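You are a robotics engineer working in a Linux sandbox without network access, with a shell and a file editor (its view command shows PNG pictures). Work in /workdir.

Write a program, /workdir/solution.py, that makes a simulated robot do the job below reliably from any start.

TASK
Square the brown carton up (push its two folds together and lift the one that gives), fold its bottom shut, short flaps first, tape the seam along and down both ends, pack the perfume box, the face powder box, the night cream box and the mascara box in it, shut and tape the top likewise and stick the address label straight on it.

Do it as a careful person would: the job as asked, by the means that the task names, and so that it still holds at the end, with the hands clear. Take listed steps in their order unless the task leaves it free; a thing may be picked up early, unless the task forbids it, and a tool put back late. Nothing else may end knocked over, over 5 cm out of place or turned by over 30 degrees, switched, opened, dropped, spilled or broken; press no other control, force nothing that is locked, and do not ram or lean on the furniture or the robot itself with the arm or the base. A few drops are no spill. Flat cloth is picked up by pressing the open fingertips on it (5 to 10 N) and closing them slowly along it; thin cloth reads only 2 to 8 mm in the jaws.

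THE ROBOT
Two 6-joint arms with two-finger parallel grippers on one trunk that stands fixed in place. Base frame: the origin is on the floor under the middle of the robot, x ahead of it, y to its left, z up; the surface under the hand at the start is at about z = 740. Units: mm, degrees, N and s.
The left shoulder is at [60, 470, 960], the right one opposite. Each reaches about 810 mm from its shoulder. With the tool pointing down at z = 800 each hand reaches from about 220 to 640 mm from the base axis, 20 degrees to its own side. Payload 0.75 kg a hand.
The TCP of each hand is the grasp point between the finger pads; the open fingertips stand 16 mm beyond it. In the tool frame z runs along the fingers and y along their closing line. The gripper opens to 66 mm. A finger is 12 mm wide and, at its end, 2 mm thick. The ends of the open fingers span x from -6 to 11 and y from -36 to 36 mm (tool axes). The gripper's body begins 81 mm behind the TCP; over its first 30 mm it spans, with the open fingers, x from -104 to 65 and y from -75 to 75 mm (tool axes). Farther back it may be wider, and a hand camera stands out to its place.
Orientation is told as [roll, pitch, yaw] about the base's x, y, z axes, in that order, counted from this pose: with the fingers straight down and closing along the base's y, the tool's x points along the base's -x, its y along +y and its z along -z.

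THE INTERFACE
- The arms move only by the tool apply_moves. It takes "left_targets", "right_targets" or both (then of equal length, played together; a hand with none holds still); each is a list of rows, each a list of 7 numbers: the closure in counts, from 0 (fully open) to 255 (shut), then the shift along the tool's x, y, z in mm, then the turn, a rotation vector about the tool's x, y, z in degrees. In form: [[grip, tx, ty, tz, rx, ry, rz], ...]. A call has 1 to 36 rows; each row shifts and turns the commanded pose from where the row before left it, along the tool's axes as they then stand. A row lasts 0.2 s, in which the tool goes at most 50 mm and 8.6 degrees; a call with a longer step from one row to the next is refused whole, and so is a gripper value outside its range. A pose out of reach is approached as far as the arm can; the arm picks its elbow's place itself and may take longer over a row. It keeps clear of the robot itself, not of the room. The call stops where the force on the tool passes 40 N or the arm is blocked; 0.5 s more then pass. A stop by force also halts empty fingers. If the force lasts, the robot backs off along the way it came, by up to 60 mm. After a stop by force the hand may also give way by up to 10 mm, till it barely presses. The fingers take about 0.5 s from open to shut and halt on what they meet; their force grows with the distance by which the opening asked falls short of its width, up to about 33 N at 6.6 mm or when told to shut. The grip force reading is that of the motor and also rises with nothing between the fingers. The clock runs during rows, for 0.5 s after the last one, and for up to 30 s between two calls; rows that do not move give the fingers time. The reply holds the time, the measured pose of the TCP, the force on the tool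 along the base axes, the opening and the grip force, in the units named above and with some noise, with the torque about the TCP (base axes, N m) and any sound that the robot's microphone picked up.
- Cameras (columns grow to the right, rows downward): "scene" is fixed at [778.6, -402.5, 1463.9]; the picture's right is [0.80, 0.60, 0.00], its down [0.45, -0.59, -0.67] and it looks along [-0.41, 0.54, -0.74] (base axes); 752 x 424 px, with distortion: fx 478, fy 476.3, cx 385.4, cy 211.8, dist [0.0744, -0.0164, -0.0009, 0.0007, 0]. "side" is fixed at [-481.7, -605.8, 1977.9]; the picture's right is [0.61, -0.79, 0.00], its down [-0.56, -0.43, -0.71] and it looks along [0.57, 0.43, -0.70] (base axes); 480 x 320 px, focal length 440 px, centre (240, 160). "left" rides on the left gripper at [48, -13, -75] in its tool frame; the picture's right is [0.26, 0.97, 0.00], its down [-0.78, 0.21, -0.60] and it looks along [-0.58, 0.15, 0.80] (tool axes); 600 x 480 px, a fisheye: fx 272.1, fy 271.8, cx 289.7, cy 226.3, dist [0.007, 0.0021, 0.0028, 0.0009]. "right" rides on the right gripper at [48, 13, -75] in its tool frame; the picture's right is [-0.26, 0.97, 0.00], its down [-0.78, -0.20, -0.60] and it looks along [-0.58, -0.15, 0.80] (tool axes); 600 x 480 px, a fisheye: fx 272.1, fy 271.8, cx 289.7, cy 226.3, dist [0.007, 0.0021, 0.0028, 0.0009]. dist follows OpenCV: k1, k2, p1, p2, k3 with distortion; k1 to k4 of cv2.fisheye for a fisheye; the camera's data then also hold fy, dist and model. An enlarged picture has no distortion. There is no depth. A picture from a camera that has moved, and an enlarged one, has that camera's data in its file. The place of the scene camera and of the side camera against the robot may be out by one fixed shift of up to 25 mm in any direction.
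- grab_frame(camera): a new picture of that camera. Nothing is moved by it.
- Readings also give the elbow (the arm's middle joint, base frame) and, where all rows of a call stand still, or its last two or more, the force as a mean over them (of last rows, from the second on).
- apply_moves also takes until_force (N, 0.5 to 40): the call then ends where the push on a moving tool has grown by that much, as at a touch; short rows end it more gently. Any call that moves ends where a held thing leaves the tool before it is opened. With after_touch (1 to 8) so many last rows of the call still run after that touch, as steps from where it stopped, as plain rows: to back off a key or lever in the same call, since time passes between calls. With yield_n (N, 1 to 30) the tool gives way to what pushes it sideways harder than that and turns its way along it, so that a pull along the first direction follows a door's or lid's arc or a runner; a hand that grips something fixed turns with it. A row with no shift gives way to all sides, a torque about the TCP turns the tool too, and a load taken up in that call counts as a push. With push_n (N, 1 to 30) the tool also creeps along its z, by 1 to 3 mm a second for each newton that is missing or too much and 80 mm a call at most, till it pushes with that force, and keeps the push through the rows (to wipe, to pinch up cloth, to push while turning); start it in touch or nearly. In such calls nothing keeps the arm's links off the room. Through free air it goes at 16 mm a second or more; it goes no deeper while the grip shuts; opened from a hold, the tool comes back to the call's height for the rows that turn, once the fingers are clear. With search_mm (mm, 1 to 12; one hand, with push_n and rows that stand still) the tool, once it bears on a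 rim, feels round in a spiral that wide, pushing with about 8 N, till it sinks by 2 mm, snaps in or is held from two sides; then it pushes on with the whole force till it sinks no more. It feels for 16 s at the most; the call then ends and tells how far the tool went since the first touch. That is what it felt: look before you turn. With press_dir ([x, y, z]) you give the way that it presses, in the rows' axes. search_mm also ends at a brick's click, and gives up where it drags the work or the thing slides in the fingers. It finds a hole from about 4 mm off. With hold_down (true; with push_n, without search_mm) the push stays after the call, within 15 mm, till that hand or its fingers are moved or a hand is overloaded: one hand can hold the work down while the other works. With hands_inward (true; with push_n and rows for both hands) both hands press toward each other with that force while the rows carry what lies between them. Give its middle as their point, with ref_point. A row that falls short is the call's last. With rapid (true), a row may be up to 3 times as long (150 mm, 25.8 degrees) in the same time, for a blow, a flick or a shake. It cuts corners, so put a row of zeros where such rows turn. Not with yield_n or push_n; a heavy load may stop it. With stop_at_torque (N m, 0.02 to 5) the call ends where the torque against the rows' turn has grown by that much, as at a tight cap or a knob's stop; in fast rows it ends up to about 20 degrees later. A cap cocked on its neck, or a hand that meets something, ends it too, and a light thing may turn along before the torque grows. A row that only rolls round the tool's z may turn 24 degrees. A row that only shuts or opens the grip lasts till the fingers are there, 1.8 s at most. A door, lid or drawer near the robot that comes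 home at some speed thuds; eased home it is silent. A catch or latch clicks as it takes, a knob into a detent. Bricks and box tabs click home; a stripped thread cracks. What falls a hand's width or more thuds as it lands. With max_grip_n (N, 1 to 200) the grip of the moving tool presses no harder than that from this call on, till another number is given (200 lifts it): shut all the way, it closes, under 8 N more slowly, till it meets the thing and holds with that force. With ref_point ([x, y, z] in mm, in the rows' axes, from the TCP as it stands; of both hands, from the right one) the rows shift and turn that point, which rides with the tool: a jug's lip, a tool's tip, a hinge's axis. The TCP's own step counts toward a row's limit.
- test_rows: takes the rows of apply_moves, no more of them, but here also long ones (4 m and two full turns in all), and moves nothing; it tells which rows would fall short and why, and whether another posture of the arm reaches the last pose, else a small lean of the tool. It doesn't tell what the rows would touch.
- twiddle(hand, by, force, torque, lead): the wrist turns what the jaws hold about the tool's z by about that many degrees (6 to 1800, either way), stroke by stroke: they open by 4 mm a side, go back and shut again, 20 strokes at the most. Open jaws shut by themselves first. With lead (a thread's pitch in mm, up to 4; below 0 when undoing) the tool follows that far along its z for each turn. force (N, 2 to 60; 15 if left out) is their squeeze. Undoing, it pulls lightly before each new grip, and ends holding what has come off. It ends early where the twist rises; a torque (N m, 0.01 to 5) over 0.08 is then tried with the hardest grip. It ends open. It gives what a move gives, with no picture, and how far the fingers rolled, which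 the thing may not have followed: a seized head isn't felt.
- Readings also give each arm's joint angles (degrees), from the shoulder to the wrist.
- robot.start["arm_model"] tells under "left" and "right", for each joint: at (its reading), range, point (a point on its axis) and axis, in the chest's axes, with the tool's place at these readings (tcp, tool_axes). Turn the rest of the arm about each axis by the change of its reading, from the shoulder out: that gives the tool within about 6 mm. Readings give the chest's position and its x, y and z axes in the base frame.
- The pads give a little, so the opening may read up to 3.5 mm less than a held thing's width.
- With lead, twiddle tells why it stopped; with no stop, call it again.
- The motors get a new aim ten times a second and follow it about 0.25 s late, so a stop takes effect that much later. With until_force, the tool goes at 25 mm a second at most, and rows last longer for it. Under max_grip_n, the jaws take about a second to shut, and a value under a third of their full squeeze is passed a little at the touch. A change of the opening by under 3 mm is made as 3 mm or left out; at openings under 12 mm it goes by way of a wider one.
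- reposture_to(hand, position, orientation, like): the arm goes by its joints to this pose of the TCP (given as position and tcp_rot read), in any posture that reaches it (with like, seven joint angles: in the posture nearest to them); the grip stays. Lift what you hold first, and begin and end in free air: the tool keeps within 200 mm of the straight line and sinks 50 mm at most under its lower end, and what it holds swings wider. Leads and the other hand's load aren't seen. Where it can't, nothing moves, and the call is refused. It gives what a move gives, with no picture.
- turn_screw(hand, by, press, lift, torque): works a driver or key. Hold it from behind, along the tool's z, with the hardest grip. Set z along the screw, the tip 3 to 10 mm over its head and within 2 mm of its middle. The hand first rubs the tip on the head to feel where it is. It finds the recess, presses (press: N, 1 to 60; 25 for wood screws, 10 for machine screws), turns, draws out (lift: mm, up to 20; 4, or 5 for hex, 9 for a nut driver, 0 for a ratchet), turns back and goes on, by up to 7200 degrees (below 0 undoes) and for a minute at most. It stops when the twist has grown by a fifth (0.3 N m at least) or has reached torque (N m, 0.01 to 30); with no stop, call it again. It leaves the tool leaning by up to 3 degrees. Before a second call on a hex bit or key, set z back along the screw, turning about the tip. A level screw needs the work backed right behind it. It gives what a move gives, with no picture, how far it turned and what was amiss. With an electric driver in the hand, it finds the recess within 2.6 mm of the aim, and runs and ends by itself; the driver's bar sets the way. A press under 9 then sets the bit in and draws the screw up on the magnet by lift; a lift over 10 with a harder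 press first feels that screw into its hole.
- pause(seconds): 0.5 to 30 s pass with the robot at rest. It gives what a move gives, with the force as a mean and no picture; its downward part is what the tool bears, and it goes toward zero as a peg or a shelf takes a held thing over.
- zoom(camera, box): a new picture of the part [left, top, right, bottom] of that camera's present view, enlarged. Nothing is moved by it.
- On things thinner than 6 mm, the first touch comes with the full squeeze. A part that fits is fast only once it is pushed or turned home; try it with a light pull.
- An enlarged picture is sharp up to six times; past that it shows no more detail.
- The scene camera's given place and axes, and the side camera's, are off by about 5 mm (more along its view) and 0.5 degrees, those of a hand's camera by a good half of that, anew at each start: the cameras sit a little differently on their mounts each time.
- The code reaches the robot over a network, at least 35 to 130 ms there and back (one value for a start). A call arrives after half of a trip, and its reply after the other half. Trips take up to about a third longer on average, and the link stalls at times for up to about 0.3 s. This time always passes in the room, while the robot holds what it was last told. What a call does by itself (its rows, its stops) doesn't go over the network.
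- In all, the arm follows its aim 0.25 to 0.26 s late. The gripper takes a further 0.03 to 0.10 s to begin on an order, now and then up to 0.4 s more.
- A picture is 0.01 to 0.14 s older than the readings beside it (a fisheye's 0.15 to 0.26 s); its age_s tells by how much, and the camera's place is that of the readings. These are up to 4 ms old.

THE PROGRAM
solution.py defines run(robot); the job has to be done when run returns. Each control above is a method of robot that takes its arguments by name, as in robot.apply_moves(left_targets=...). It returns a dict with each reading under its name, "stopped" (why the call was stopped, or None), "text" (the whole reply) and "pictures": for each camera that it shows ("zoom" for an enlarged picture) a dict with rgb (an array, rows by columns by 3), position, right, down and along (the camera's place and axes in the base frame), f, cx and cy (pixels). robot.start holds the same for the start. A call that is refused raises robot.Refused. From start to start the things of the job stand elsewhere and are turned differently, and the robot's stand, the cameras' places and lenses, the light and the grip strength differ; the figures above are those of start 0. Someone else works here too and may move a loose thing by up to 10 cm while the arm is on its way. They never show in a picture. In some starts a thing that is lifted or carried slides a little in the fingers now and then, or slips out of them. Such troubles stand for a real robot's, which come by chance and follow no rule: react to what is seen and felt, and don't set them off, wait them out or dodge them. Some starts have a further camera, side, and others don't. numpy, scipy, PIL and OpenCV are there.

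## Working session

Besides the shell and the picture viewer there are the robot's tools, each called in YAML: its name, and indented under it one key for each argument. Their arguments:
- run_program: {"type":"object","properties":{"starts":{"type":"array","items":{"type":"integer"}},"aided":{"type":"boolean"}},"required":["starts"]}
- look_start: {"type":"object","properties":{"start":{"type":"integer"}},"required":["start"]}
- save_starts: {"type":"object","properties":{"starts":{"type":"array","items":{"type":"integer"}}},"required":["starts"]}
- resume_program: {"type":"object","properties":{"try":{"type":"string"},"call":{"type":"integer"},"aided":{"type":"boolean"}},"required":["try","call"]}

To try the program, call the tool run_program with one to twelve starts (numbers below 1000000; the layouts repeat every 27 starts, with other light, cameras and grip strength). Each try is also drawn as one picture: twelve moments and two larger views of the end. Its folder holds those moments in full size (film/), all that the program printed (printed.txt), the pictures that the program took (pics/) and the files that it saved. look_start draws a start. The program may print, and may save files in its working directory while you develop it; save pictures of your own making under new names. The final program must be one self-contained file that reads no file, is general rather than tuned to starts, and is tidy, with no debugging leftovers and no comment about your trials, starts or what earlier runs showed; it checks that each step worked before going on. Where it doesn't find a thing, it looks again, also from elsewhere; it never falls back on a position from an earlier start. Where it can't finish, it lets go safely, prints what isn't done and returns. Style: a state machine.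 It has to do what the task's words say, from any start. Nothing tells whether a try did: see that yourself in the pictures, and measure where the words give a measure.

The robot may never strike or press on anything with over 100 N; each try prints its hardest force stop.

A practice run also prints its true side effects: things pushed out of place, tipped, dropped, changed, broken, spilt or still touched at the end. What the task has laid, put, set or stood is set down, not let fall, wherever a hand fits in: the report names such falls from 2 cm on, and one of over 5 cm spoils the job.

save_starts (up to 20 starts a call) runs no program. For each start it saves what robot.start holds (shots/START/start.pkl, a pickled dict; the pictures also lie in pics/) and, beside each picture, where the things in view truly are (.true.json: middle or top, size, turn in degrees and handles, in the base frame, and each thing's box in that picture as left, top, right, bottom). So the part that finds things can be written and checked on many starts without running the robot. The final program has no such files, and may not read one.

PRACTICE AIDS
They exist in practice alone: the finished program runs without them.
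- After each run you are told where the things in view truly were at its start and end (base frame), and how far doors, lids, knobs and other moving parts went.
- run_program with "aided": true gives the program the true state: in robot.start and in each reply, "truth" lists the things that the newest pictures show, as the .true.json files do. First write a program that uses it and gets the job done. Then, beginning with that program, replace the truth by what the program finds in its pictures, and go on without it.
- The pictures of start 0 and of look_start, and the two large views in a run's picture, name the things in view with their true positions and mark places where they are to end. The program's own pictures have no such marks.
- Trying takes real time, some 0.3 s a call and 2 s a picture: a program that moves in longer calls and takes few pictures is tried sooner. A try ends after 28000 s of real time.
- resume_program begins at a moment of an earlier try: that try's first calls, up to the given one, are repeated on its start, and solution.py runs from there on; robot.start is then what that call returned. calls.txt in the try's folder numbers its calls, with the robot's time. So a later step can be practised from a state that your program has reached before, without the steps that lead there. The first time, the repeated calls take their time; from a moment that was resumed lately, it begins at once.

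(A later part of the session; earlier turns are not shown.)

```bash
cd /workdir; cat dev/p_1cam.py dev/p_2room.py dev/dbg.py dev/mk.sh dev/last.sh dev/off.py
```

```text
# ---------------------------------------------------------------- cameras

class View:
    """A picture with its lens and the place it was taken from."""

    def __init__(self, picture):
        self.rgb = picture["rgb"]
        u, _, vt = np.linalg.svd(vec([picture[k] for k in ("right", "down", "along")]).T)
        self.pose = Pose(picture["position"], u @ vt)
        self.f = vec(picture["f"], picture.get("fy", picture["f"]))
        self.centre = vec(picture["cx"], picture["cy"])
        self.fisheye = picture.get("model") == "fisheye"
        self.dist = vec(list(picture.get("dist", ())) + [0] * 5)[:5]

    def bend(self, t):
        k, s = self.dist, t * t
        return 1 + s * (k[0] + s * (k[1] + s * (k[2] + s * k[3])))

    def warp(self, a, b):
        k1, k2, p1, p2, k3 = self.dist
        s = np.minimum(a * a + b * b, 2.0)
        return 1 + s * (k1 + s * (k2 + s * k3)), 2 * p1 * a * b + p2 * (s + 2 * a * a), p1 * (s + 2 * b * b) + 2 * p2 * a * b

    def project(self, points, pose=None):
        x, y, z = np.moveaxis((pose or self.pose).inv() @ points, -1, 0)
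        if self.fisheye:
            r = np.hypot(x, y) + 1e-9
            t = np.arctan2(r, z)
            scale = t * self.bend(t) / r
            a, b = x * scale, y * scale
        else:
            a, b = x / np.maximum(z, 1e-3), y / np.maximum(z, 1e-3)
            gain, da, db = self.warp(a, b)
            a, b = a * gain + da, b * gain + db
        return np.stack([a, b], -1) * self.f + self.centre

    def rays(self, pixels):
        a0, b0 = np.moveaxis((vec(pixels) - self.centre) / self.f, -1, 0)
        if self.fisheye:
            t = r = np.hypot(a0, b0) + 1e-9
            for _ in range(5):
                t = r / self.bend(t)
            d = np.stack([a0 * np.sin(t) / r, b0 * np.sin(t) / r, np.cos(t)], -1)
        else:
            a, b = a0, b0
            for _ in range(6):
                gain, da, db = self.warp(a, b)
                a, b = (a0 - da) / gain, (b0 - db) / gain
            d = np.stack([a, b, np.ones_like(a)], -1)
        return (d / np.linalg.norm(d, axis=-1, keepdims=True)) @ self.pose.R.T

    def on_level(self, pixels, z):
        d = self.rays(pixels)
        return self.pose.p + d * ((z - self.pose.p[2]) / d[..., 2:])

    def pick(self, image, pixels):
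        """The image's values at these pixels."""
        p = np.asarray(pixels, np.float32)
        grid = p.reshape(-1, p.shape[-2] if p.ndim > 1 else 1, 2)
        return cv2.remap(image, grid, None, cv2.INTER_LINEAR).reshape(p.shape[:-1] + image.shape[2:])


# ---------------------------------------------------------------- keeping clear

def shell(x0, x1, y0, y1, z0, z1, pitch=22.0):
    """Points all over the faces of a block, as balls of no size."""
    axes = [np.linspace(a, b, int(np.ceil((b - a) / pitch)) + 1) for a, b in ((x0, x1), (y0, y1), (z0, z1))]
    grid = np.stack(np.meshgrid(*axes, indexing="ij"), -1).reshape(-1, 3)
    grid = grid[((grid == grid.min(0)) | (grid == grid.max(0))).any(1)]
    return np.c_[grid, np.zeros(len(grid))]


PALM = np.vstack([shell(-24, 28, -75, 75, -111, -77), shell(20, 68, -28, 28, -98, -72),
                  shell(-104, -44, -22, 22, -152, -105), shell(-44, -20, -22, 22, -105, -85),
                  [[0, 0, -135, 32], [0, 0, -165, 32], [0, 0, -200, 38]]])


def fingers(width):
    """Balls along the edges of both fingers at this opening."""
    balls = []
    for t in np.linspace(0, 1, 5):
        for x in (-1 - 24 * t, 10 + 20 * t):
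            for y in (width / 2, width / 2 + 2 + 26 * t):
                balls += [[x, y, 16 - 76 * t, 0], [x, -y, 16 - 76 * t, 0]]
    return vec(balls)


class Block:
    """A box in the room: its middle pose and its size."""

    def __init__(self, pose, size):
        self.pose, self.size = pose, vec(size)

    @classmethod
    def standing(cls, xy, yaw, size):
        return cls(Pose((xy[0], xy[1], TABLE + size[2] / 2), rot(yaw * EZ)), size)

    def distance(self, points):
        d = np.abs((points - self.pose.p) @ self.pose.R) - self.size / 2
        return np.linalg.norm(np.maximum(d, 0), axis=-1) + np.minimum(d.max(-1), 0)


class Room:
    """What the arms have to keep clear of, and ways round it."""

    def __init__(self, rig):
        self.rig = rig
        self.blocks = {"table": Block(Pose((700, 0, TABLE - 50)), (1000, 3000, 100)),
                       "deck": Block(Pose((-122, 0, 738)), (600, 3000, 200))}
        self.carried = {arm: np.zeros((0, 4)) for arm in rig.arms}
        self.random = np.random.default_rng(0)

    def body(self, arm, q, width=None):
        """The arm, its hand and what it carries, as balls (x, y, z, radius)."""
        pose, joints, _ = arm.chain(q)
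        width = (66 if arm.grip < 200 else arm.width) if width is None else width
        hand = np.vstack([PALM, fingers(width), self.carried[arm]])
        t = np.linspace(0, 1, 8)[:, None]
        links = np.vstack([joints[1] + (joints[2] - joints[1]) * t[4:], joints[2] + (joints[4] - joints[2]) * t])
        return np.vstack([np.c_[pose @ hand[:, :3], hand[:, 3]], np.c_[links, np.full(len(links), 36.0)]])

    def gaps(self, arm, q, width=None, other=None, but=()):
        """The distance from the arm at these joint angles to each thing, and to the balls of the other arm."""
        balls = self.body(arm, q, width)
        gaps = {name: (block.distance(balls[:, :3]) - balls[:, 3]).min()
                for name, block in self.blocks.items() if name not in but}
        if other is not None:
            gaps["other arm"] = (cdist(balls[:, :3], other[:, :3]) - balls[:, 3:] - other[:, 3]).min() - 8
        return gaps

    def partner(self, arm):
        other = self.rig.right if arm is self.rig.left else self.rig.left
        return self.body(other, other.q_goal)

    def clearance(self, arm, qs, width=None, other=None, but=()):
        return min(min(self.gaps(arm, q, width, other, but).values()) for q in qs)

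    def route(self, arm, goal, width=None, margin=30.0):
        """Joint angles to pass on a free way to the goal."""
        other, start = self.partner(arm), arm.q_goal
        ends = [self.gaps(arm, q, width, other) for q in (start, goal)]

        def free(q):
            away = [np.abs(q - end).max() for end in (start, goal)]
            return all(gap >= min(margin, *(e[name] - 4 + 0.4 * a for e, a in zip(ends, away)))
                       for name, gap in self.gaps(arm, q, width, other).items())

        def joined(a, b):
            n = int(np.abs((b - a) * (1, 1, 1, 0.5, 0.5, 0.3)).sum() / 2.5) + 2
            return all(free(a + t * (b - a)) for t in self.random.permutation(np.linspace(0, 1, n)))

        if joined(start, goal):
            return [goal]
        trees = [[start]], [[goal]]
        for attempt in range(600):
            spread = vec(20, 25, 25, 30, 30, 30) * min(1.5, 0.3 + attempt / 60)
            q = start + self.random.random() * (goal - start) + spread * self.random.normal(size=6)
            q = np.clip(q, arm.limits[:, 0] + 8, arm.limits[:, 1] - 8)
            tcp = arm.fk(q).p
            if not (150 < tcp[0] < 680 and tcp[2] < 1300 and abs(q[0]) < 85 and free(q)):
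                continue
            links = []
            for tree in trees:
                near = sorted(tree, key=lambda way: np.abs(way[-1] - q).sum())[:3]
                links.append(next((way for way in near if joined(way[-1], q)), None))
            if links[0] and links[1]:
                return links[0][1:] + [q] + links[1][::-1]
            for tree, way in zip(trees, links):
                if way:
                    tree.append(way + [q])
        raise Trouble("no free way for the %s arm" % arm.name)

    def travel(self, arm, q, grip=None):
        """Take the arm to these joint angles without touching anything."""
        for stop in self.route(arm, q, None if grip is None else 66):
            if self.rig.swing(arm, stop, grip):
                raise Trouble("the %s arm met something on its way" % arm.name)

    def choose(self, arm, paths, width=None, but=(), other=None, enough=15.0):
        """Of several paths, the best that the arm can follow: (path, joint angles along it, clearance)."""
        best = None
        for rank, path in enumerate(paths):
            if not all(arm.postures(pose) for pose in path[::3] + path[-1:]):
                continue
            for qs in arm.entries(path):
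                gap = self.clearance(arm, qs, width, other, but)
                score = min(gap, enough) - 0.3 * rank - 0.004 * np.abs(qs[0] - arm.q_goal).sum()
                if best is None or score > best[0]:
                    best = score, path, qs, gap
            if best and best[0] > enough - 0.3 * rank - 0.5:
                break
        if best is None:
            raise Trouble("the %s arm does not reach %s" % (arm.name, paths[0][-1].p.round()))
        return best[1:]

# ---- dev only
import pickle, time, os
np.set_printoptions(precision=1,suppress=True,linewidth=200)
Pose.__repr__=lambda s:'%s z%s y%s'%(s.p.round(1),(s.R[:,2]*100).round(),(s.R[:,1]*100).round())
OFF={1:([0.82,-0.13,-0.14,-1.1,-0.61,5.31],[-0.81,0.28,-0.55,1.49,1.48,-5.46])}
def mkrig(robot,s=1):
    if 'arm_model' not in robot.start: robot.start['arm_model']=pickle.load(open('/workdir/shots/%d/start.pkl'%s,'rb'))['arm_model']
    g=Rig(robot); g.left.offset,g.right.offset=map(vec,OFF[s])
    g.note(robot.pause(seconds=.8))
    for a in g.arms: a.guess_aim(); a.grip=0 if a.width>62 else 255
    return g
def show(g,tag='',arms=None):
    print(tag,'t',g.reply['time_s'],g.reply['stopped'] or '',[l for l in g.reply['text'].split('\n') if 'sound' in l or 'heard' in l] or '')
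    for a in arms or g.arms: print('   ',a.name[0],a.pose,'e',a.pose.p-a.goal.p,'F',a.force,'w',a.width)
def truth(g,cam='scene',box=None,show=True):
    r=g.robot.zoom(camera=cam,box=box) if box else g.robot.grab_frame(camera=cam)
    T={t['name'].replace('brown carton','c'):t for t in r.get('truth',[])}
    if show: print('    T',' | '.join('%s %s'%(n[2:].replace(' flap','').replace('bottom','B').replace('top','T'),t['now']) for n,t in T.items() if 'now' in t),*[(T[k].get('centre',T[k].get('top')),T[k]['yaw'],T[k].get('tilt')) for k in('c','c inside') if k in T])
    return T
def campose(a): return a.pose@Pose((48,-13*a.side,-75),np.array([[.26*a.side,.97,0],[-.78,.21*a.side,-.6],[-.58,.15*a.side,.8]]).T)
def peek(g,a,P,half=60,show=True):
    c=campose(a).inv()@vec(P); r=np.hypot(c[0],c[1]); t=np.arctan2(r,c[2])*272/r; u,v=290+c[0]*t,226+c[1]*t
    u,v=np.clip(u,half,600-half),np.clip(v,half,480-half)
    return truth(g,a.name,[int(u-half),int(v-half),int(u+half),int(v+half)],show)
def end(): print('-'*1500)
CP={'left wall':(101.7,0,0),'right wall':(-101.7,0,0),'back wall':(0,71.7,0)}
CV={'left bottom flap':(100,0,-42),'right bottom flap':(-100,0,-42),'left top flap':(100,0,42),'right top flap':(-100,0,42),
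    'front bottom flap':(0,-70,-46),'back bottom flap':(0,70,-46),'front top flap':(0,-70,46),'back top flap':(0,70,46)}
def cpose(T):
    A=[];B=[]
    for k,p in CP.items():
        if 'c '+k in T: A.append(p);B.append(T['c '+k]['centre'])
    for k,p in CV.items():
        if 'c '+k in T: A.append(p);B.append(T['c '+k]['pivot'])
    if 'c' in T: A.append((0,-71.7,0));B.append(T['c']['centre'])
    A=vec(A);B=vec(B); R=Rotation.align_vectors(B-B.mean(0),A-A.mean(0))[0].as_matrix()
    return Pose(B.mean(0)-R@A.mean(0),R)
def flaps(T): return ' '.join('%s=%s'%(''.join(w[0] for w in n.split()[1:3]),t['now']) for n,t in sorted(T.items()) if 'now' in t)
def go(g,a,P,grip=None):
    qs=a.postures(P)
    if not qs: raise Trouble('no posture %s'%P)
    q=min(qs,key=lambda q:np.abs(q-a.q_goal).sum()); g.swing(a,q,grip); return q
def snap(g,a,box=None):
    r=g.robot.zoom(camera=a.name,box=box) if box else g.robot.grab_frame(camera=a.name)
    v=View(r['pictures']['zoom' if box else a.name]); v.pose=a.pose@(a.reading.inv()@v.pose); return v
def ortho(v,F,u0,u1,v0,v1,S=4,name=None,step=10):
    u,w=np.meshgrid(np.arange(u0*S,u1*S)/S,np.arange(v1*S,v0*S,-1)/S)
    im=v.pick(v.rgb,v.project(F@np.stack([u,w,0*u],-1))).copy()
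    for a in range(u0,u1,step): cv2.line(im,((a-u0)*S,0),((a-u0)*S,9999 if a%(2*step)==0 else 8),(0,255,255),1); cv2.putText(im,str(a),((a-u0)*S,18),0,.35,(255,255,255))
    for a in range(v0,v1,step): cv2.line(im,(0,(v1-a)*S),(9999 if a%(2*step)==0 else 8,(v1-a)*S),(0,255,255),1); cv2.putText(im,str(a),(8,(v1-a)*S),0,.35,(255,255,255))
    if name: cv2.imwrite(name,im[...,::-1])
    return im
HOLD=Pose((232.3,-34.7,0)).inv()@Pose((49,0,-7.5),tool_axes((sind(20),0,-cosd(20)),x=(-1,0,0)))
def gunp(p,a,m=EY,n=EZ):
    gx=-(cosd(a)*m+sind(a)*n); gy=-sind(a)*m+cosd(a)*n; return Pose(p,np.stack([gx,gy,cross(gx,gy)],1))
def lookp(a,eye,target,xhint):
    d=unit(vec(target)-vec(eye)); Rm=tool_axes(d,x=xhint)@rot((0,10,0)); return Pose(eye,Rm)@Pose((-48,13*a.side,75))
def zoomat(g,a,P,half=60):
    c=campose(a).inv()@vec(P); r=np.hypot(c[0],c[1]); t=np.arctan2(r,c[2])*272/r; u,v=290+c[0]*t,226+c[1]*t
    u,v=np.clip(u,half,600-half),np.clip(v,half,480-half)
    return snap(g,a,[int(u-half),int(v-half),int(u+half),int(v+half)])
def szoom(g,P,half=50,cam='scene'):
    if not hasattr(g,'sv'): g.sv={k:View(v) for k,v in pickle.load(open('/workdir/shots/1/start.pkl','rb'))['pictures'].items()}
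    u,v=g.sv[cam].project(vec(P)); return truth(g,cam,[int(u-half*1.3),int(v-half),int(u+half*1.3),int(v+half)],0)
def TT(g,cams=('scene','side')):
    """truth from several cameras merged"""
    T={}
    for c in cams:
        try: T.update(truth(g,c,[100,0,600,400] if c=='scene' else [60,20,420,300] if c=='side' else None,0))
        except g.robot.Refused: pass
    return T
def walls(T):
    return {k[2:]:(t['centre'],t.get('now')) for k,t in T.items() if k=='c' or k.endswith('wall')}
def enter(g,a,ways,grip=None):
    path=[ways[0]]+sample(ways[0],ways[1:],20,5); e=a.entries(path)
    if not e: raise Trouble('no entry %s %s'%(a.name,[a.postures(w) for w in (ways[0],ways[-1])]))
    g.swing(a,e[0][0],grip); return e[0][0]
#!/bin/bash
# mk.sh < experiment : builds solution.py from the parts plus stdin
cd /workdir; cat dev/core.py $(ls dev/p_*.py 2>/dev/null) dev/dbg.py - > solution.py; python3 -m py_compile solution.py
#!/bin/bash
# last.sh [cols width]: print output of the newest run and make a montage of its pictures
cd /workdir; d=$(ls -dt runs/*/ | head -1); echo $d; grep -v '^-----' $d/printed.txt | cut -c1-${W:-200}
f=$(ls $d/pics/*.png 2>/dev/null| grep -v '/000_'); [ -n "$f" ] && dev/m.py v/a.png ${1:-4} ${2:-400} $f; tail -1 $d/calls.txt
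import pickle,sys
exec(open('/workdir/dev/core.py').read())
np.set_printoptions(precision=1,suppress=True,linewidth=200)
Pose.__repr__=lambda s:'%s z%s y%s'%(s.p.round(1),(s.R[:,2]*100).round(),(s.R[:,1]*100).round())
S=pickle.load(open('/workdir/shots/1/start.pkl','rb'))
L,R=Arm('left',S),Arm('right',S)
import glob
for f in sorted(glob.glob('/workdir/dev/p_*.py')): exec(open(f).read())
```

```bash
cd /workdir; for r in 027 032 033 034 035 036 037; do echo "=== $r"; awk '/^def run/{p=1} p' runs/${r}_start1/solution.py; tail -1 runs/${r}_start1/calls.txt; done
```

```text
=== 027
def run(robot):
    g=mkrig(robot); L,R=g.arms
    H=vec(331,392,769); ims=[]
    for c,u0,u1,z in (((232,-20),190,270,27),((20,0),-70,190,17)):
        # camera straight above
        Rm=tool_axes((-sind(10),0,-cosd(10)),x=(-1,0,0)); P=Pose(H+(c[0],c[1],220),Rm)@Pose((-48,13,75))
        go(g,L,P); g.move(L,P,free=True); v=snap(g,L); uv=v.project(H+(c[0],c[1],z)); print(uv,v.pose.p-H)
        if z==27:
            v=snap(g,L,[int(uv[0]-70),int(uv[1]-70),int(uv[0]+70),int(uv[1]+70)]); ortho(v,Pose(H+(0,0,z)),180,270,-60,40,8,'o1.png')
        else: ortho(v,Pose(H+(0,0,z)),-70,260,-60,100,4,'o2.png')
    G=Pose(H+(48,0,-7),tool_axes((sind(20),0,-cosd(20)),x=(-1,0,0)))
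    go(g,L,G.back(100)); g.move(L,G.back(50),free=True)
    g.move(L,G,step=10); g.set_grip(L,255); show(g,'grip',[L])
    hold=Pose(H).inv()@G; box=[200,40,480,250]
    N=H+(240,-33,-29)
    def gun(s,r=None,d=(0,0,0)): return Pose(H).turned(EX*(45*s if r is None else r),N).turned(EY*45*s,N).shifted(d)
    L.load=(0.15,hold.inv()@vec(130,10,0))
    g.play({L:[gun(s,d=(-20*s,0,0))@hold for s in np.linspace(0,1,16)[1:]]}); T=truth(g,'scene',box,0); print(T.get('red tape gun'),gun(1,d=(-20,0,0)).p,L.q)
    L.load=(0.3,L.load[1])
    g.play({L:[gun(1,45+45*s,d=(-20,0,80*s))@hold for s in np.linspace(0,1,12)[1:]]}); T=truth(g,'scene',box,0); print(T.get('red tape gun'),gun(1,90,d=(-20,0,80))@vec(93,18,0),gun(1,90,d=(-20,0,80)).p,L.q)
    show(g,'up',[L]); snap(g,L)
    end()
17 22.4 s grab_frame
=== 032
def run(robot):
    g=mkrig(robot); L,R=g.arms
    box=[170,60,520,330]; C=(-1,0,16); X=460
    # drag
    p=Pose((395,60,752),tool_axes((0,0,-1),y=(0,1,0))).back(16)
    go(g,L,p.shifted((0,0,50)),0); g.move(L,p,step=12,push=((0,0,-7),(4,0,16))); g.move(L,p.shifted((X-395,0,0)),step=12,push=((0,0,-7),(4,0,16)))
    g.move(L,p.shifted((X-395,0,70)),grip=255); T=truth(g,'scene',box,0); print(walls(T))
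    def tl(y,z,t): return Pose((X,y,z),tool_axes((0,-sind(t),-cosd(t)),y=(1,0,0)))@Pose(-vec(C))
    def tr(y,z,t): return Pose((X,y,z),tool_axes((0,sind(t),-cosd(t)),y=(-1,0,0)))@Pose(-vec(C))
    y0=T['c left wall']['centre'][1]+70; a,b=19,22
    l0=tl(y0+12,740+11*sind(a),a); r0=tr(y0-352,740+11*sind(b),b)
    go(g,L,l0.shifted((0,0,60))); go(g,R,r0.shifted((0,0,60)),255)
    g.move_both([l0.shifted((0,0,12))],[r0.shifted((0,0,12))],step=15,free=True)
    g.play({L:sample(L.goal,[l0],4)+[l0]*2,R:sample(R.goal,[r0],4)+[r0]*2},pushes={L:((0,0,-8),C),R:((0,0,-8),C)})
    zl,zr=(L.pose@C)[2],(R.pose@C)[2]; print(zl,zr)
    l1=tl(y0,zl,a); r1=tr(y0-340,zr+5.7,b)
    g.play({L:sample(L.goal,[l1],3),R:sample(R.goal,[r1.shifted((0,-10,0)),r1],3)},pushes={L:((0,0,-2),C)})
    for F in (10,25):
        g.play({L:[l1]*3,R:[r1]*3},pushes={L:((0,-F,-2),C),R:((0,F,0),C)}); print(F,L.pose@C,R.pose@C,truth(g,'scene',box,0)['c left wall']['now'])
    tip=R.pose@C; tl0=L.pose@C
    def arc(t): return tr(tip[1]+140*(cosd(2)-cosd(t)),tip[2]+140*(sind(t)-sind(2)),b)
    a0=2
    for t,F,lam in ((8,25,19),(16,18,19),(30,10,25),(45,6,38),(60,4,40),(75,3,40),(90,2,40),(103,2,45)):
        P={L:((0,-F,-3),C),R:((0,F,0),C)}; l2=tl(tl0[1],zl+11*(sind(lam)-sind(a)),lam)
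        s=g.play({L:[L.goal.toward(l2,x) for x in np.linspace(0,1,6)[1:]],R:[arc(x) for x in np.linspace(a0,t,6)[1:]]+[arc(t)]},pushes=P); a0=t
        T=truth(g,'scene',box,0); print(t,F,s,L.pose.p-l2.p,R.pose.p-arc(t).p,L.force,R.force,flaps(T))
    g.play({R:[arc(x) for x in np.linspace(a0,40,12)]}); T=truth(g,'scene',box,0); print(flaps(T))
    g.move_both([L.goal.shifted((0,10,10)),L.goal.shifted((-40,60,160))],[R.goal.shifted((0,-15,20)),R.goal.shifted((-60,-40,80))])
    T=TT(g); print(flaps(T),walls(T))
    end()
37 47.5 s zoom
=== 033
def run(robot):
    g=mkrig(robot); L,R=g.arms
    g.swing(L,vec(0,-20,100,0,80,0),grip=0)
    T=TT(g); c=vec(T['c back wall']['centre'])
    ps=55; G=Pose(c+(-116+15,-44,0),tool_axes((cosd(ps),sind(ps),0),x=(1,0,0)))
    pre=G.back(55); pre=pre.turned(-pre.R[:,0]*8*np.sign(pre.R[2,1])*-1,pre.p); print(G,pre,R.postures(G),R.q)
    if pre.R[2,2]>0: pre=G.back(55); pre=pre.turned(-pre.R[:,0]*8*np.sign(pre.R[2,1]),pre.p)
    go(g,R,pre.shifted((0,-30,90)),60); g.move(R,pre,free=True); TT(g)
    g.move(R,G,step=12); g.set_grip(R,255); show(g,'grip',[R]); T=TT(g); print(flaps(T))
    G1=Pose((G.p[0]+40,G.p[1],1015),G.R); g.move(R,G1,step=15); T=TT(g); print(flaps(T))
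    G2=Pose((492,-14,1015),rot(90*EY)@G.R); print(R.postures(G2),R.q)
    g.move(R,G2,step=15,turn=5); T=TT(g); print(flaps(T),walls(T))
    G3=G2.shifted((0,0,957-1015)); g.move(R,G3,step=8); T=TT(g); print(flaps(T),walls(T))
    g.set_grip(R,150); g.move(R,G3.shifted((0,-20,50)),G3.shifted((-60,-150,80))); T=TT(g); print(flaps(T),walls(T))
    end()
62 76.7 s zoom
=== 034
def run(robot):
    g=mkrig(robot); L,R=g.arms; C=vec(4,0,16)
    T=TT(g,('side',)); H=vec(T['c back wall']['centre'])+(-1.7,100,15); t0=T['c right wall']['now']
    def at(t,off=0):
        n=vec(cosd(t),sind(t),0); d=vec(-sind(t),cosd(t),0); m=vec(cosd(t/2+45),sind(t/2+45),0)
        return Pose(H+d*105+n*(7+off),tool_axes(-m*sind(65)-EZ*cosd(65),x=-EZ))@Pose(-C)
    go(g,L,at(t0,40).shifted((0,0,60)),255); g.move(L,at(t0,20),free=True)
    for top in (100,115,130,145):
        g.play({L:[at(t) for t in np.arange(t0,top+1,4)]}); T=TT(g,('side',)); print(top,flaps(T),L.force)
        g.play({L:[at(t) for t in np.arange(top,t0-1,-4)]}); T=TT(g,('side',)); print('  back',flaps(T),L.force)
    end()
78 114.7 s zoom
=== 035
def run(robot):
    g=mkrig(robot); L,R=g.arms; C=vec(4,0,16)
    T=TT(g,('side',)); H=vec(T['c left bottom flap']['pivot']); d=unit(T['c left bottom flap']['axis']); n=cross(EZ,d); n*=np.sign(n[1]); print(H,n)
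    def at(f,off=0):
        lam=np.interp(f,[0,90,135],[60,25,10]); up=-n*sind(f)+EZ*cosd(f); out=n*cosd(f)+EZ*sind(f)
        return Pose(H+up*48+out*(7+off),tool_axes(-n*sind(lam)-EZ*cosd(lam),x=n))@Pose(-C)
    g.move(L,at(0,40),at(0,15),free=True)
    for top in (30,60,90,115,135):
        g.play({L:[at(t) for t in np.arange(0,top+1,5)]}); T=TT(g,('side',)); print(top,flaps(T),L.force,L.pose.p-L.goal.p)
        g.play({L:[at(t) for t in np.arange(top,-1,-8)]+[at(0,15)]}); T=TT(g,('side',)); print('  back',flaps(T),L.force)
    g.note(robot.pause(seconds=20)); T=TT(g,('side',)); print('  later',flaps(T))
    end()
103 176.1 s zoom
=== 036
def run(robot):
    g=mkrig(robot); L,R=g.arms; C=vec(4,0,16)
    G=R.goal; g.set_grip(R,150); g.move(R,G.shifted((0,-20,50)),G.shifted((-60,-150,80)),grip=150)
    T=TT(g,('side',)); print(flaps(T)); Hs={L:vec(T['c left bottom flap']['pivot']),R:vec(T['c right bottom flap']['pivot'])}; n0=unit(Hs[L]-Hs[R]); print(Hs.values())
    def at(a,f,off=0):
        n=n0*a.side; lam=np.interp(f,[0,90,135],[55,30,22]); up=-n*sind(f)+EZ*cosd(f); out=n*cosd(f)+EZ*sind(f)
        return Pose(Hs[a]+up*48+out*(5+off)-EX*8,tool_axes(-n*sind(lam)-EZ*cosd(lam),x=EX))@Pose(-C)
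    for a in g.arms: print(go(g,a,at(a,0,50),255))
    g.move_both([at(L,0,15)],[at(R,0,15)],free=True)
    for top in (30,60,90,115,135):
        g.play({a:[at(a,t) for t in np.arange(0,top+1,5)] for a in g.arms}); T=TT(g,('side',)); print(top,flaps(T),L.force,L.pose.p-L.goal.p,R.force,R.pose.p-R.goal.p)
        g.play({a:[at(a,t) for t in np.arange(top,-1,-8)]+[at(a,0,10)] for a in g.arms}); T=TT(g,('side',)); print('  back',flaps(T),T['c back wall']['centre'])
    g.note(robot.pause(seconds=20)); T=TT(g,('side',)); print('  later',flaps(T))
    end()
111 197.0 s apply_moves
=== 037
def run(robot):
    g=mkrig(robot); L,R=g.arms; C=vec(4,0,16)
    T=TT(g,('side',)); print(flaps(T)); Hs={L:vec(T['c left bottom flap']['pivot']),R:vec(T['c right bottom flap']['pivot'])}; n0=unit(Hs[L]-Hs[R]); print(Hs.values())
    def at(a,f,off=0):
        n=n0*a.side; lam=np.interp(f,[0,90,135],[55,30,22]); up=-n*sind(f)+EZ*cosd(f); out=n*cosd(f)+EZ*sind(f)
        return Pose(Hs[a]+up*48+out*(5+off)+EX*6,tool_axes(-n*sind(lam)-EZ*cosd(lam),x=-EX))@Pose(-C)
    for a in g.arms: g.move(a,a.goal.shifted((0,40*a.side,30))); print(enter(g,a,[at(a,0,70),at(a,0),at(a,90),at(a,135)],255))
    g.move_both([at(L,0,15)],[at(R,0,15)],free=True)
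    for top in (30,60,90,115,135):
        g.play({a:[at(a,t) for t in np.arange(0,top+1,5)] for a in g.arms}); T=TT(g,('side',)); print(top,flaps(T),L.force,L.pose.p-L.goal.p,R.force,R.pose.p-R.goal.p)
        g.play({a:[at(a,t) for t in np.arange(top,-1,-8)]+[at(a,0,10)] for a in g.arms}); T=TT(g,('side',)); print('  back',flaps(T),T['c back wall']['centre'])
    g.note(robot.pause(seconds=20)); T=TT(g,('side',)); print('  later',flaps(T))
    end()
136 256.2 s zoom
```

View /workdir/v/layouts.png

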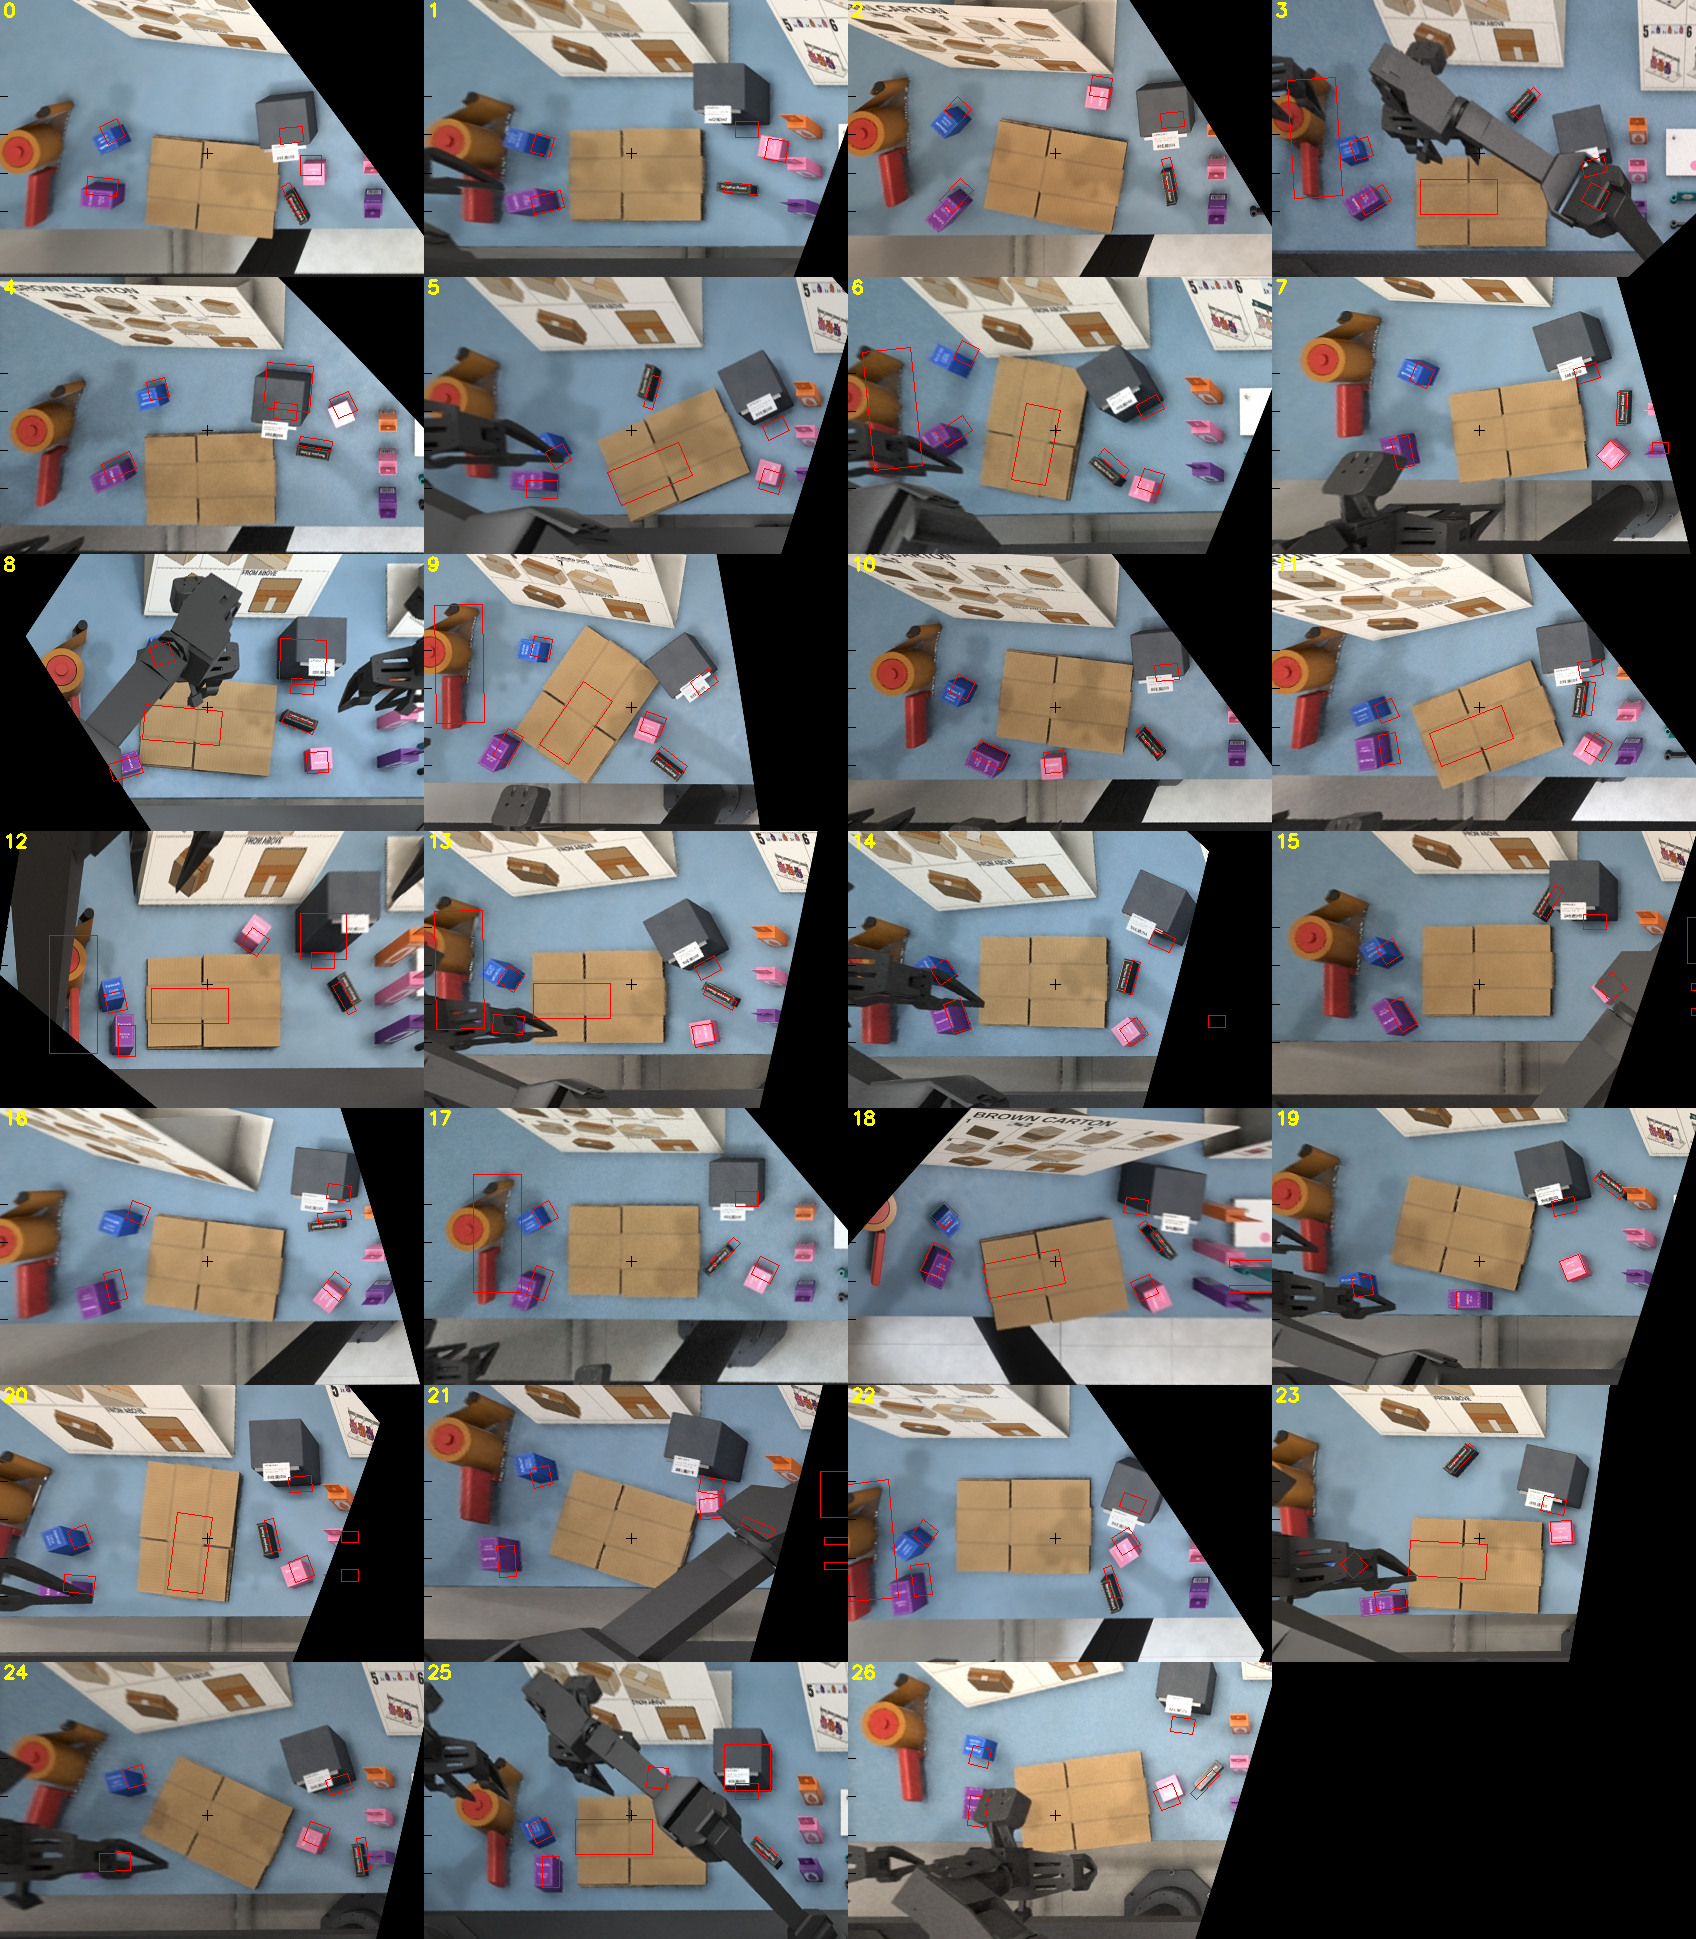

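View /workdir/start0/pics/000_scene.png

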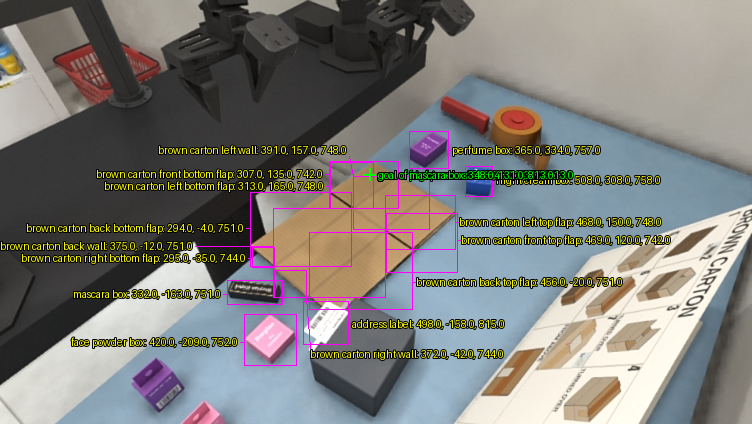

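```bash
cd /workdir; cat dev/study1.py; python3 dev/study1.py 2>&1 | tail -40; python3 - <<'E'
import json
for t in json.load(open('shots/1/pics/000_scene.true.json'))['things']:
    print({k:v for k,v in t.items() if k!='box'})
E
```

```text
exec(open('/workdir/dev/off.py').read())
class FakeRig: pass
g=FakeRig(); g.left,g.right,g.arms=L,R,(L,R); room=Room(g)
TIP=vec(4.5,0,16)
HOLD=Pose((232.3,-34.7,0)).inv()@Pose((49,0,-7.5),tool_axes((sind(20),0,-cosd(20)),x=(-1,0,0)))
def gunp(p,a,m=EX,n=EZ):
    gx=-(cosd(a)*m+sind(a)*n); gy=-sind(a)*m+cosd(a)*n; return Pose(p,np.stack([gx,gy,cross(gx,gy)],1))
def reach(a,P):
    return np.linalg.norm(P.back(200).p-a.points[1])
def rep(tag,a,path):
    e=a.entries(path); print('  ',tag,a.name[0],'reach',int(max(reach(a,p) for p in path)),[(w[0].round().astype(int).tolist(),w[-1].round().astype(int).tolist()) for w in e[:1]] if e else 'NO')
for X,Y,m in ((430,40,25),(455,40,25),(455,40,40),(400,40,10)):
    print(X,Y,m); S=Pose((X,Y,TABLE),rot(m*EZ))
    for top in (166,99.5):
        w=[gunp((-116,0,top-55),68),gunp((-116,0,top),68),gunp((-104,0,top+12),75),gunp((60,0,top+12),70),gunp((104,0,top+12),50),gunp((116,0,top-55),45),gunp((116,0,top-55),60)]
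        w=[S@p@HOLD for p in w]; rep('gun',L,[w[0]]+sample(w[0],w[1:],20,5))
        for h,pit in ((60,50),(45,45)):
            P=S@Pose((60,0,top),tool_axes((cosd(h)*cosd(pit),sind(h)*cosd(pit),-sind(pit)),x=-EZ))@Pose(-TIP); rep('hold1 %d'%h,R,[P])
        P=S@Pose((-20,-58,top),tool_axes((0,sind(40),-cosd(40)),x=-EZ))@Pose(-TIP); rep('hold2',R,[P])
    for a in (L,R):
        w=[S@Pose((0,75*a.side,z),rot(r*EY)@tool_axes((0,-a.side*cosd(p),-sind(p)),x=-EZ if a.side else EZ))@Pose(-TIP) for z,r,p in((116,0,25),(200,0,25),(200,0,0),(200,-90,0),(200,-180,0),(200,-180,-25),(60,-180,-35))]
        rep('tongs',a,[w[0]]+sample(w[0],w[1:],20,5))
   hold2 r reach 554 [([37, 43, 59, 41, 73, -89], [37, 43, 59, 41, 73, -89])]
   gun l reach 559 [([50, 18, 112, 131, 30, 60], [20, 42, 73, 87, 52, 103])]
   hold1 60 r reach 576 [([44, 56, 47, 33, 50, -57], [44, 56, 47, 33, 50, -57])]
   hold1 45 r reach 544 [([47, 49, 63, 35, 30, -48], [47, 49, 63, 35, 30, -48])]
   hold2 r reach 544 [([37, 48, 63, 43, 66, -95], [37, 48, 63, 43, 66, -95])]
   tongs l reach 331 [([36, 23, 128, -42, -41, 21], [37, 30, 125, -43, -34, -159])]
   tongs r reach 557 [([29, 56, 60, -111, -76, 68], [30, 59, 59, -120, -70, -111])]
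455 40 25
   gun l reach 590 [([47, 14, 104, 106, 25, 87], [19, 42, 59, 76, 55, 120])]
   hold1 60 r reach 604 [([42, 64, 20, 28, 68, -47], [42, 64, 20, 28, 68, -47])]
   hold1 45 r reach 569 [([45, 49, 51, 27, 41, -39], [45, 49, 51, 27, 41, -39])]
   hold2 r reach 574 [([35, 49, 48, 40, 78, -87], [35, 49, 48, 40, 78, -87])]
   gun l reach 583 [([47, 21, 108, 125, 30, 65], [19, 47, 64, 83, 53, 109])]
   hold1 60 r reach 595 [([42, 64, 33, 31, 56, -54], [42, 64, 33, 31, 56, -54])]
   hold1 45 r reach 561 [([45, 53, 55, 33, 34, -47], [45, 53, 55, 33, 34, -47])]
   hold2 r reach 564 [([35, 53, 54, 42, 71, -93], [35, 53, 54, 42, 71, -93])]
   tongs l reach 351 [([34, 25, 123, -47, -40, 25], [35, 32, 120, -50, -33, -154])]
   tongs r reach 579 [([28, 61, 48, -113, -80, 73], [29, 65, 47, -122, -74, -106])]
455 40 40
   gun l reach 512 NO
   hold1 60 r reach 633 NO
   hold1 45 r reach 594 [([43, 58, 34, 34, 57, -53], [43, 58, 34, 34, 57, -53])]
   hold2 r reach 623 NO
   gun l reach 500 NO
   hold1 60 r reach 624 NO
   hold1 45 r reach 586 [([43, 61, 40, 39, 49, -60], [43, 61, 40, 39, 49, -60])]
   hold2 r reach 614 NO
   tongs l reach 332 NO
   tongs r reach 649 NO
400 40 10
   gun l reach 616 NO
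   hold1 60 r reach 540 [([48, 40, 65, 22, 39, -35], [48, 40, 65, 22, 39, -35])]
   hold1 45 r reach 516 [([52, 36, 74, 5, 25, -7], [52, 36, 74, 5, 25, -7])]
   hold2 r reach 488 [([42, 29, 84, 44, 52, -81], [42, 29, 84, 44, 52, -81])]
   gun l reach 610 NO
   hold1 60 r reach 530 [([48, 45, 69, 28, 31, -41], [48, 45, 69, 28, 31, -41])]
   hold1 45 r reach 507 [([52, 42, 77, 8, 16, -10], [52, 42, 77, 8, 16, -10])]
   hold2 r reach 476 [([42, 35, 87, 50, 46, -91], [42, 35, 87, 50, 46, -91])]
   tongs l reach 348 [([29, 25, 124, -69, -49, 33], [31, 31, 121, -71, -41, -148])]
   tongs r reach 465 [([32, 39, 93, -95, -57, 54], [34, 44, 91, -103, -50, -123])]
{'name': 'perfume box', 'centre': [323.0, 280.0, 757.0], 'size': [46.0, 80.0, 34.0], 'yaw': 13.0, 'tilt': 0, 'foot_top_z': [740.0, 774.0]}
{'name': 'brown carton inside', 'top': [355.0, 105.0, 813.0], 'size': [188.0, 128.0], 'yaw': -90.0}
{'name': 'face powder box', 'centre': [459.0, -317.0, 752.0], 'size': [54.0, 54.0, 24.0], 'yaw': -10.0, 'tilt': 0, 'foot_top_z': [740.0, 764.0]}
{'name': 'night cream box', 'centre': [473.0, 291.0, 758.0], 'size': [50.0, 50.0, 36.0], 'yaw': 164.0, 'tilt': 0, 'foot_top_z': [740.0, 776.0]}
{'name': 'mascara box', 'centre': [359.0, -225.0, 751.0], 'size': [24.0, 85.0, 22.0], 'yaw': 175.0, 'tilt': 0, 'foot_top_z': [740.0, 762.0]}
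{'name': 'address label', 'centre': [513.0, -240.0, 815.0], 'size': [60.0, 40.0, 0.0], 'yaw': -90.0, 'tilt': 0, 'foot_top_z': [815.0, 816.0]}
{'name': 'brown carton left bottom flap', 'centre': [318.0, 135.0, 748.0], 'handles': [[290.0, 113.0, 749.0]], 'moves': 'turns', 'axis': [0.0, -1.0, 0.03], 'pivot': [353.0, 135.0, 748.0], 'now': 0.0, 'shut_open': [90.0, 0.0]}
{'name': 'brown carton front bottom flap', 'centre': [314.0, 105.0, 742.0], 'handles': [[286.0, 137.0, 742.0]], 'moves': 'turns', 'axis': [0.0, 1.0, 0.0], 'pivot': [349.0, 105.0, 742.0], 'now': 0.0, 'shut_open': [90.0, 0.0]}
{'name': 'brown carton left wall', 'centre': [395.0, 135.0, 748.0], 'moves': 'turns', 'axis': [-1.0, 0.0, 0.0], 'pivot': [395.0, 65.0, 749.0], 'now': 2.0, 'shut_open': [90.0, 0.0]}
{'name': 'brown carton back bottom flap', 'centre': [314.0, -35.0, 751.0], 'handles': [[286.0, -67.0, 751.0]], 'moves': 'turns', 'axis': [0.0, -1.0, 0.0], 'pivot': [349.0, -35.0, 751.0], 'now': 0.0, 'shut_open': [90.0, 0.0]}
{'name': 'brown carton right bottom flap', 'centre': [318.0, -65.0, 744.0], 'handles': [[290.0, -43.0, 743.0]], 'moves': 'turns', 'axis': [0.0, 1.0, -0.03], 'pivot': [353.0, -65.0, 744.0], 'now': -0.0, 'shut_open': [90.0, 0.0]}
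{'name': 'brown carton left top flap', 'centre': [472.0, 135.0, 748.0], 'handles': [[500.0, 135.0, 748.0]], 'moves': 'turns', 'axis': [0.0, 1.0, -0.03], 'pivot': [437.0, 135.0, 748.0], 'now': 0.0, 'shut_open': [90.0, 0.0]}
{'name': 'brown carton front top flap', 'centre': [476.0, 105.0, 742.0], 'handles': [[504.0, 105.0, 742.0]], 'moves': 'turns', 'axis': [0.0, -1.0, 0.0], 'pivot': [441.0, 105.0, 742.0], 'now': 0.0, 'shut_open': [90.0, 0.0]}
{'name': 'brown carton back wall', 'centre': [395.0, -35.0, 751.0], 'moves': 'turns', 'axis': [-1.0, 0.0, 0.0], 'pivot': [395.0, -135.0, 749.0], 'now': 178.0, 'shut_open': [90.0, 0.0]}
{'name': 'brown carton right wall', 'centre': [395.0, -65.0, 744.0], 'moves': 'turns', 'axis': [-1.0, 0.0, 0.0], 'pivot': [395.0, 5.0, 743.0], 'now': 2.0, 'shut_open': [90.0, 0.0]}
{'name': 'brown carton back top flap', 'centre': [476.0, -35.0, 751.0], 'handles': [[504.0, -35.0, 751.0]], 'moves': 'turns', 'axis': [0.0, 1.0, 0.0], 'pivot': [441.0, -35.0, 751.0], 'now': 0.0, 'shut_open': [90.0, 0.0]}
```

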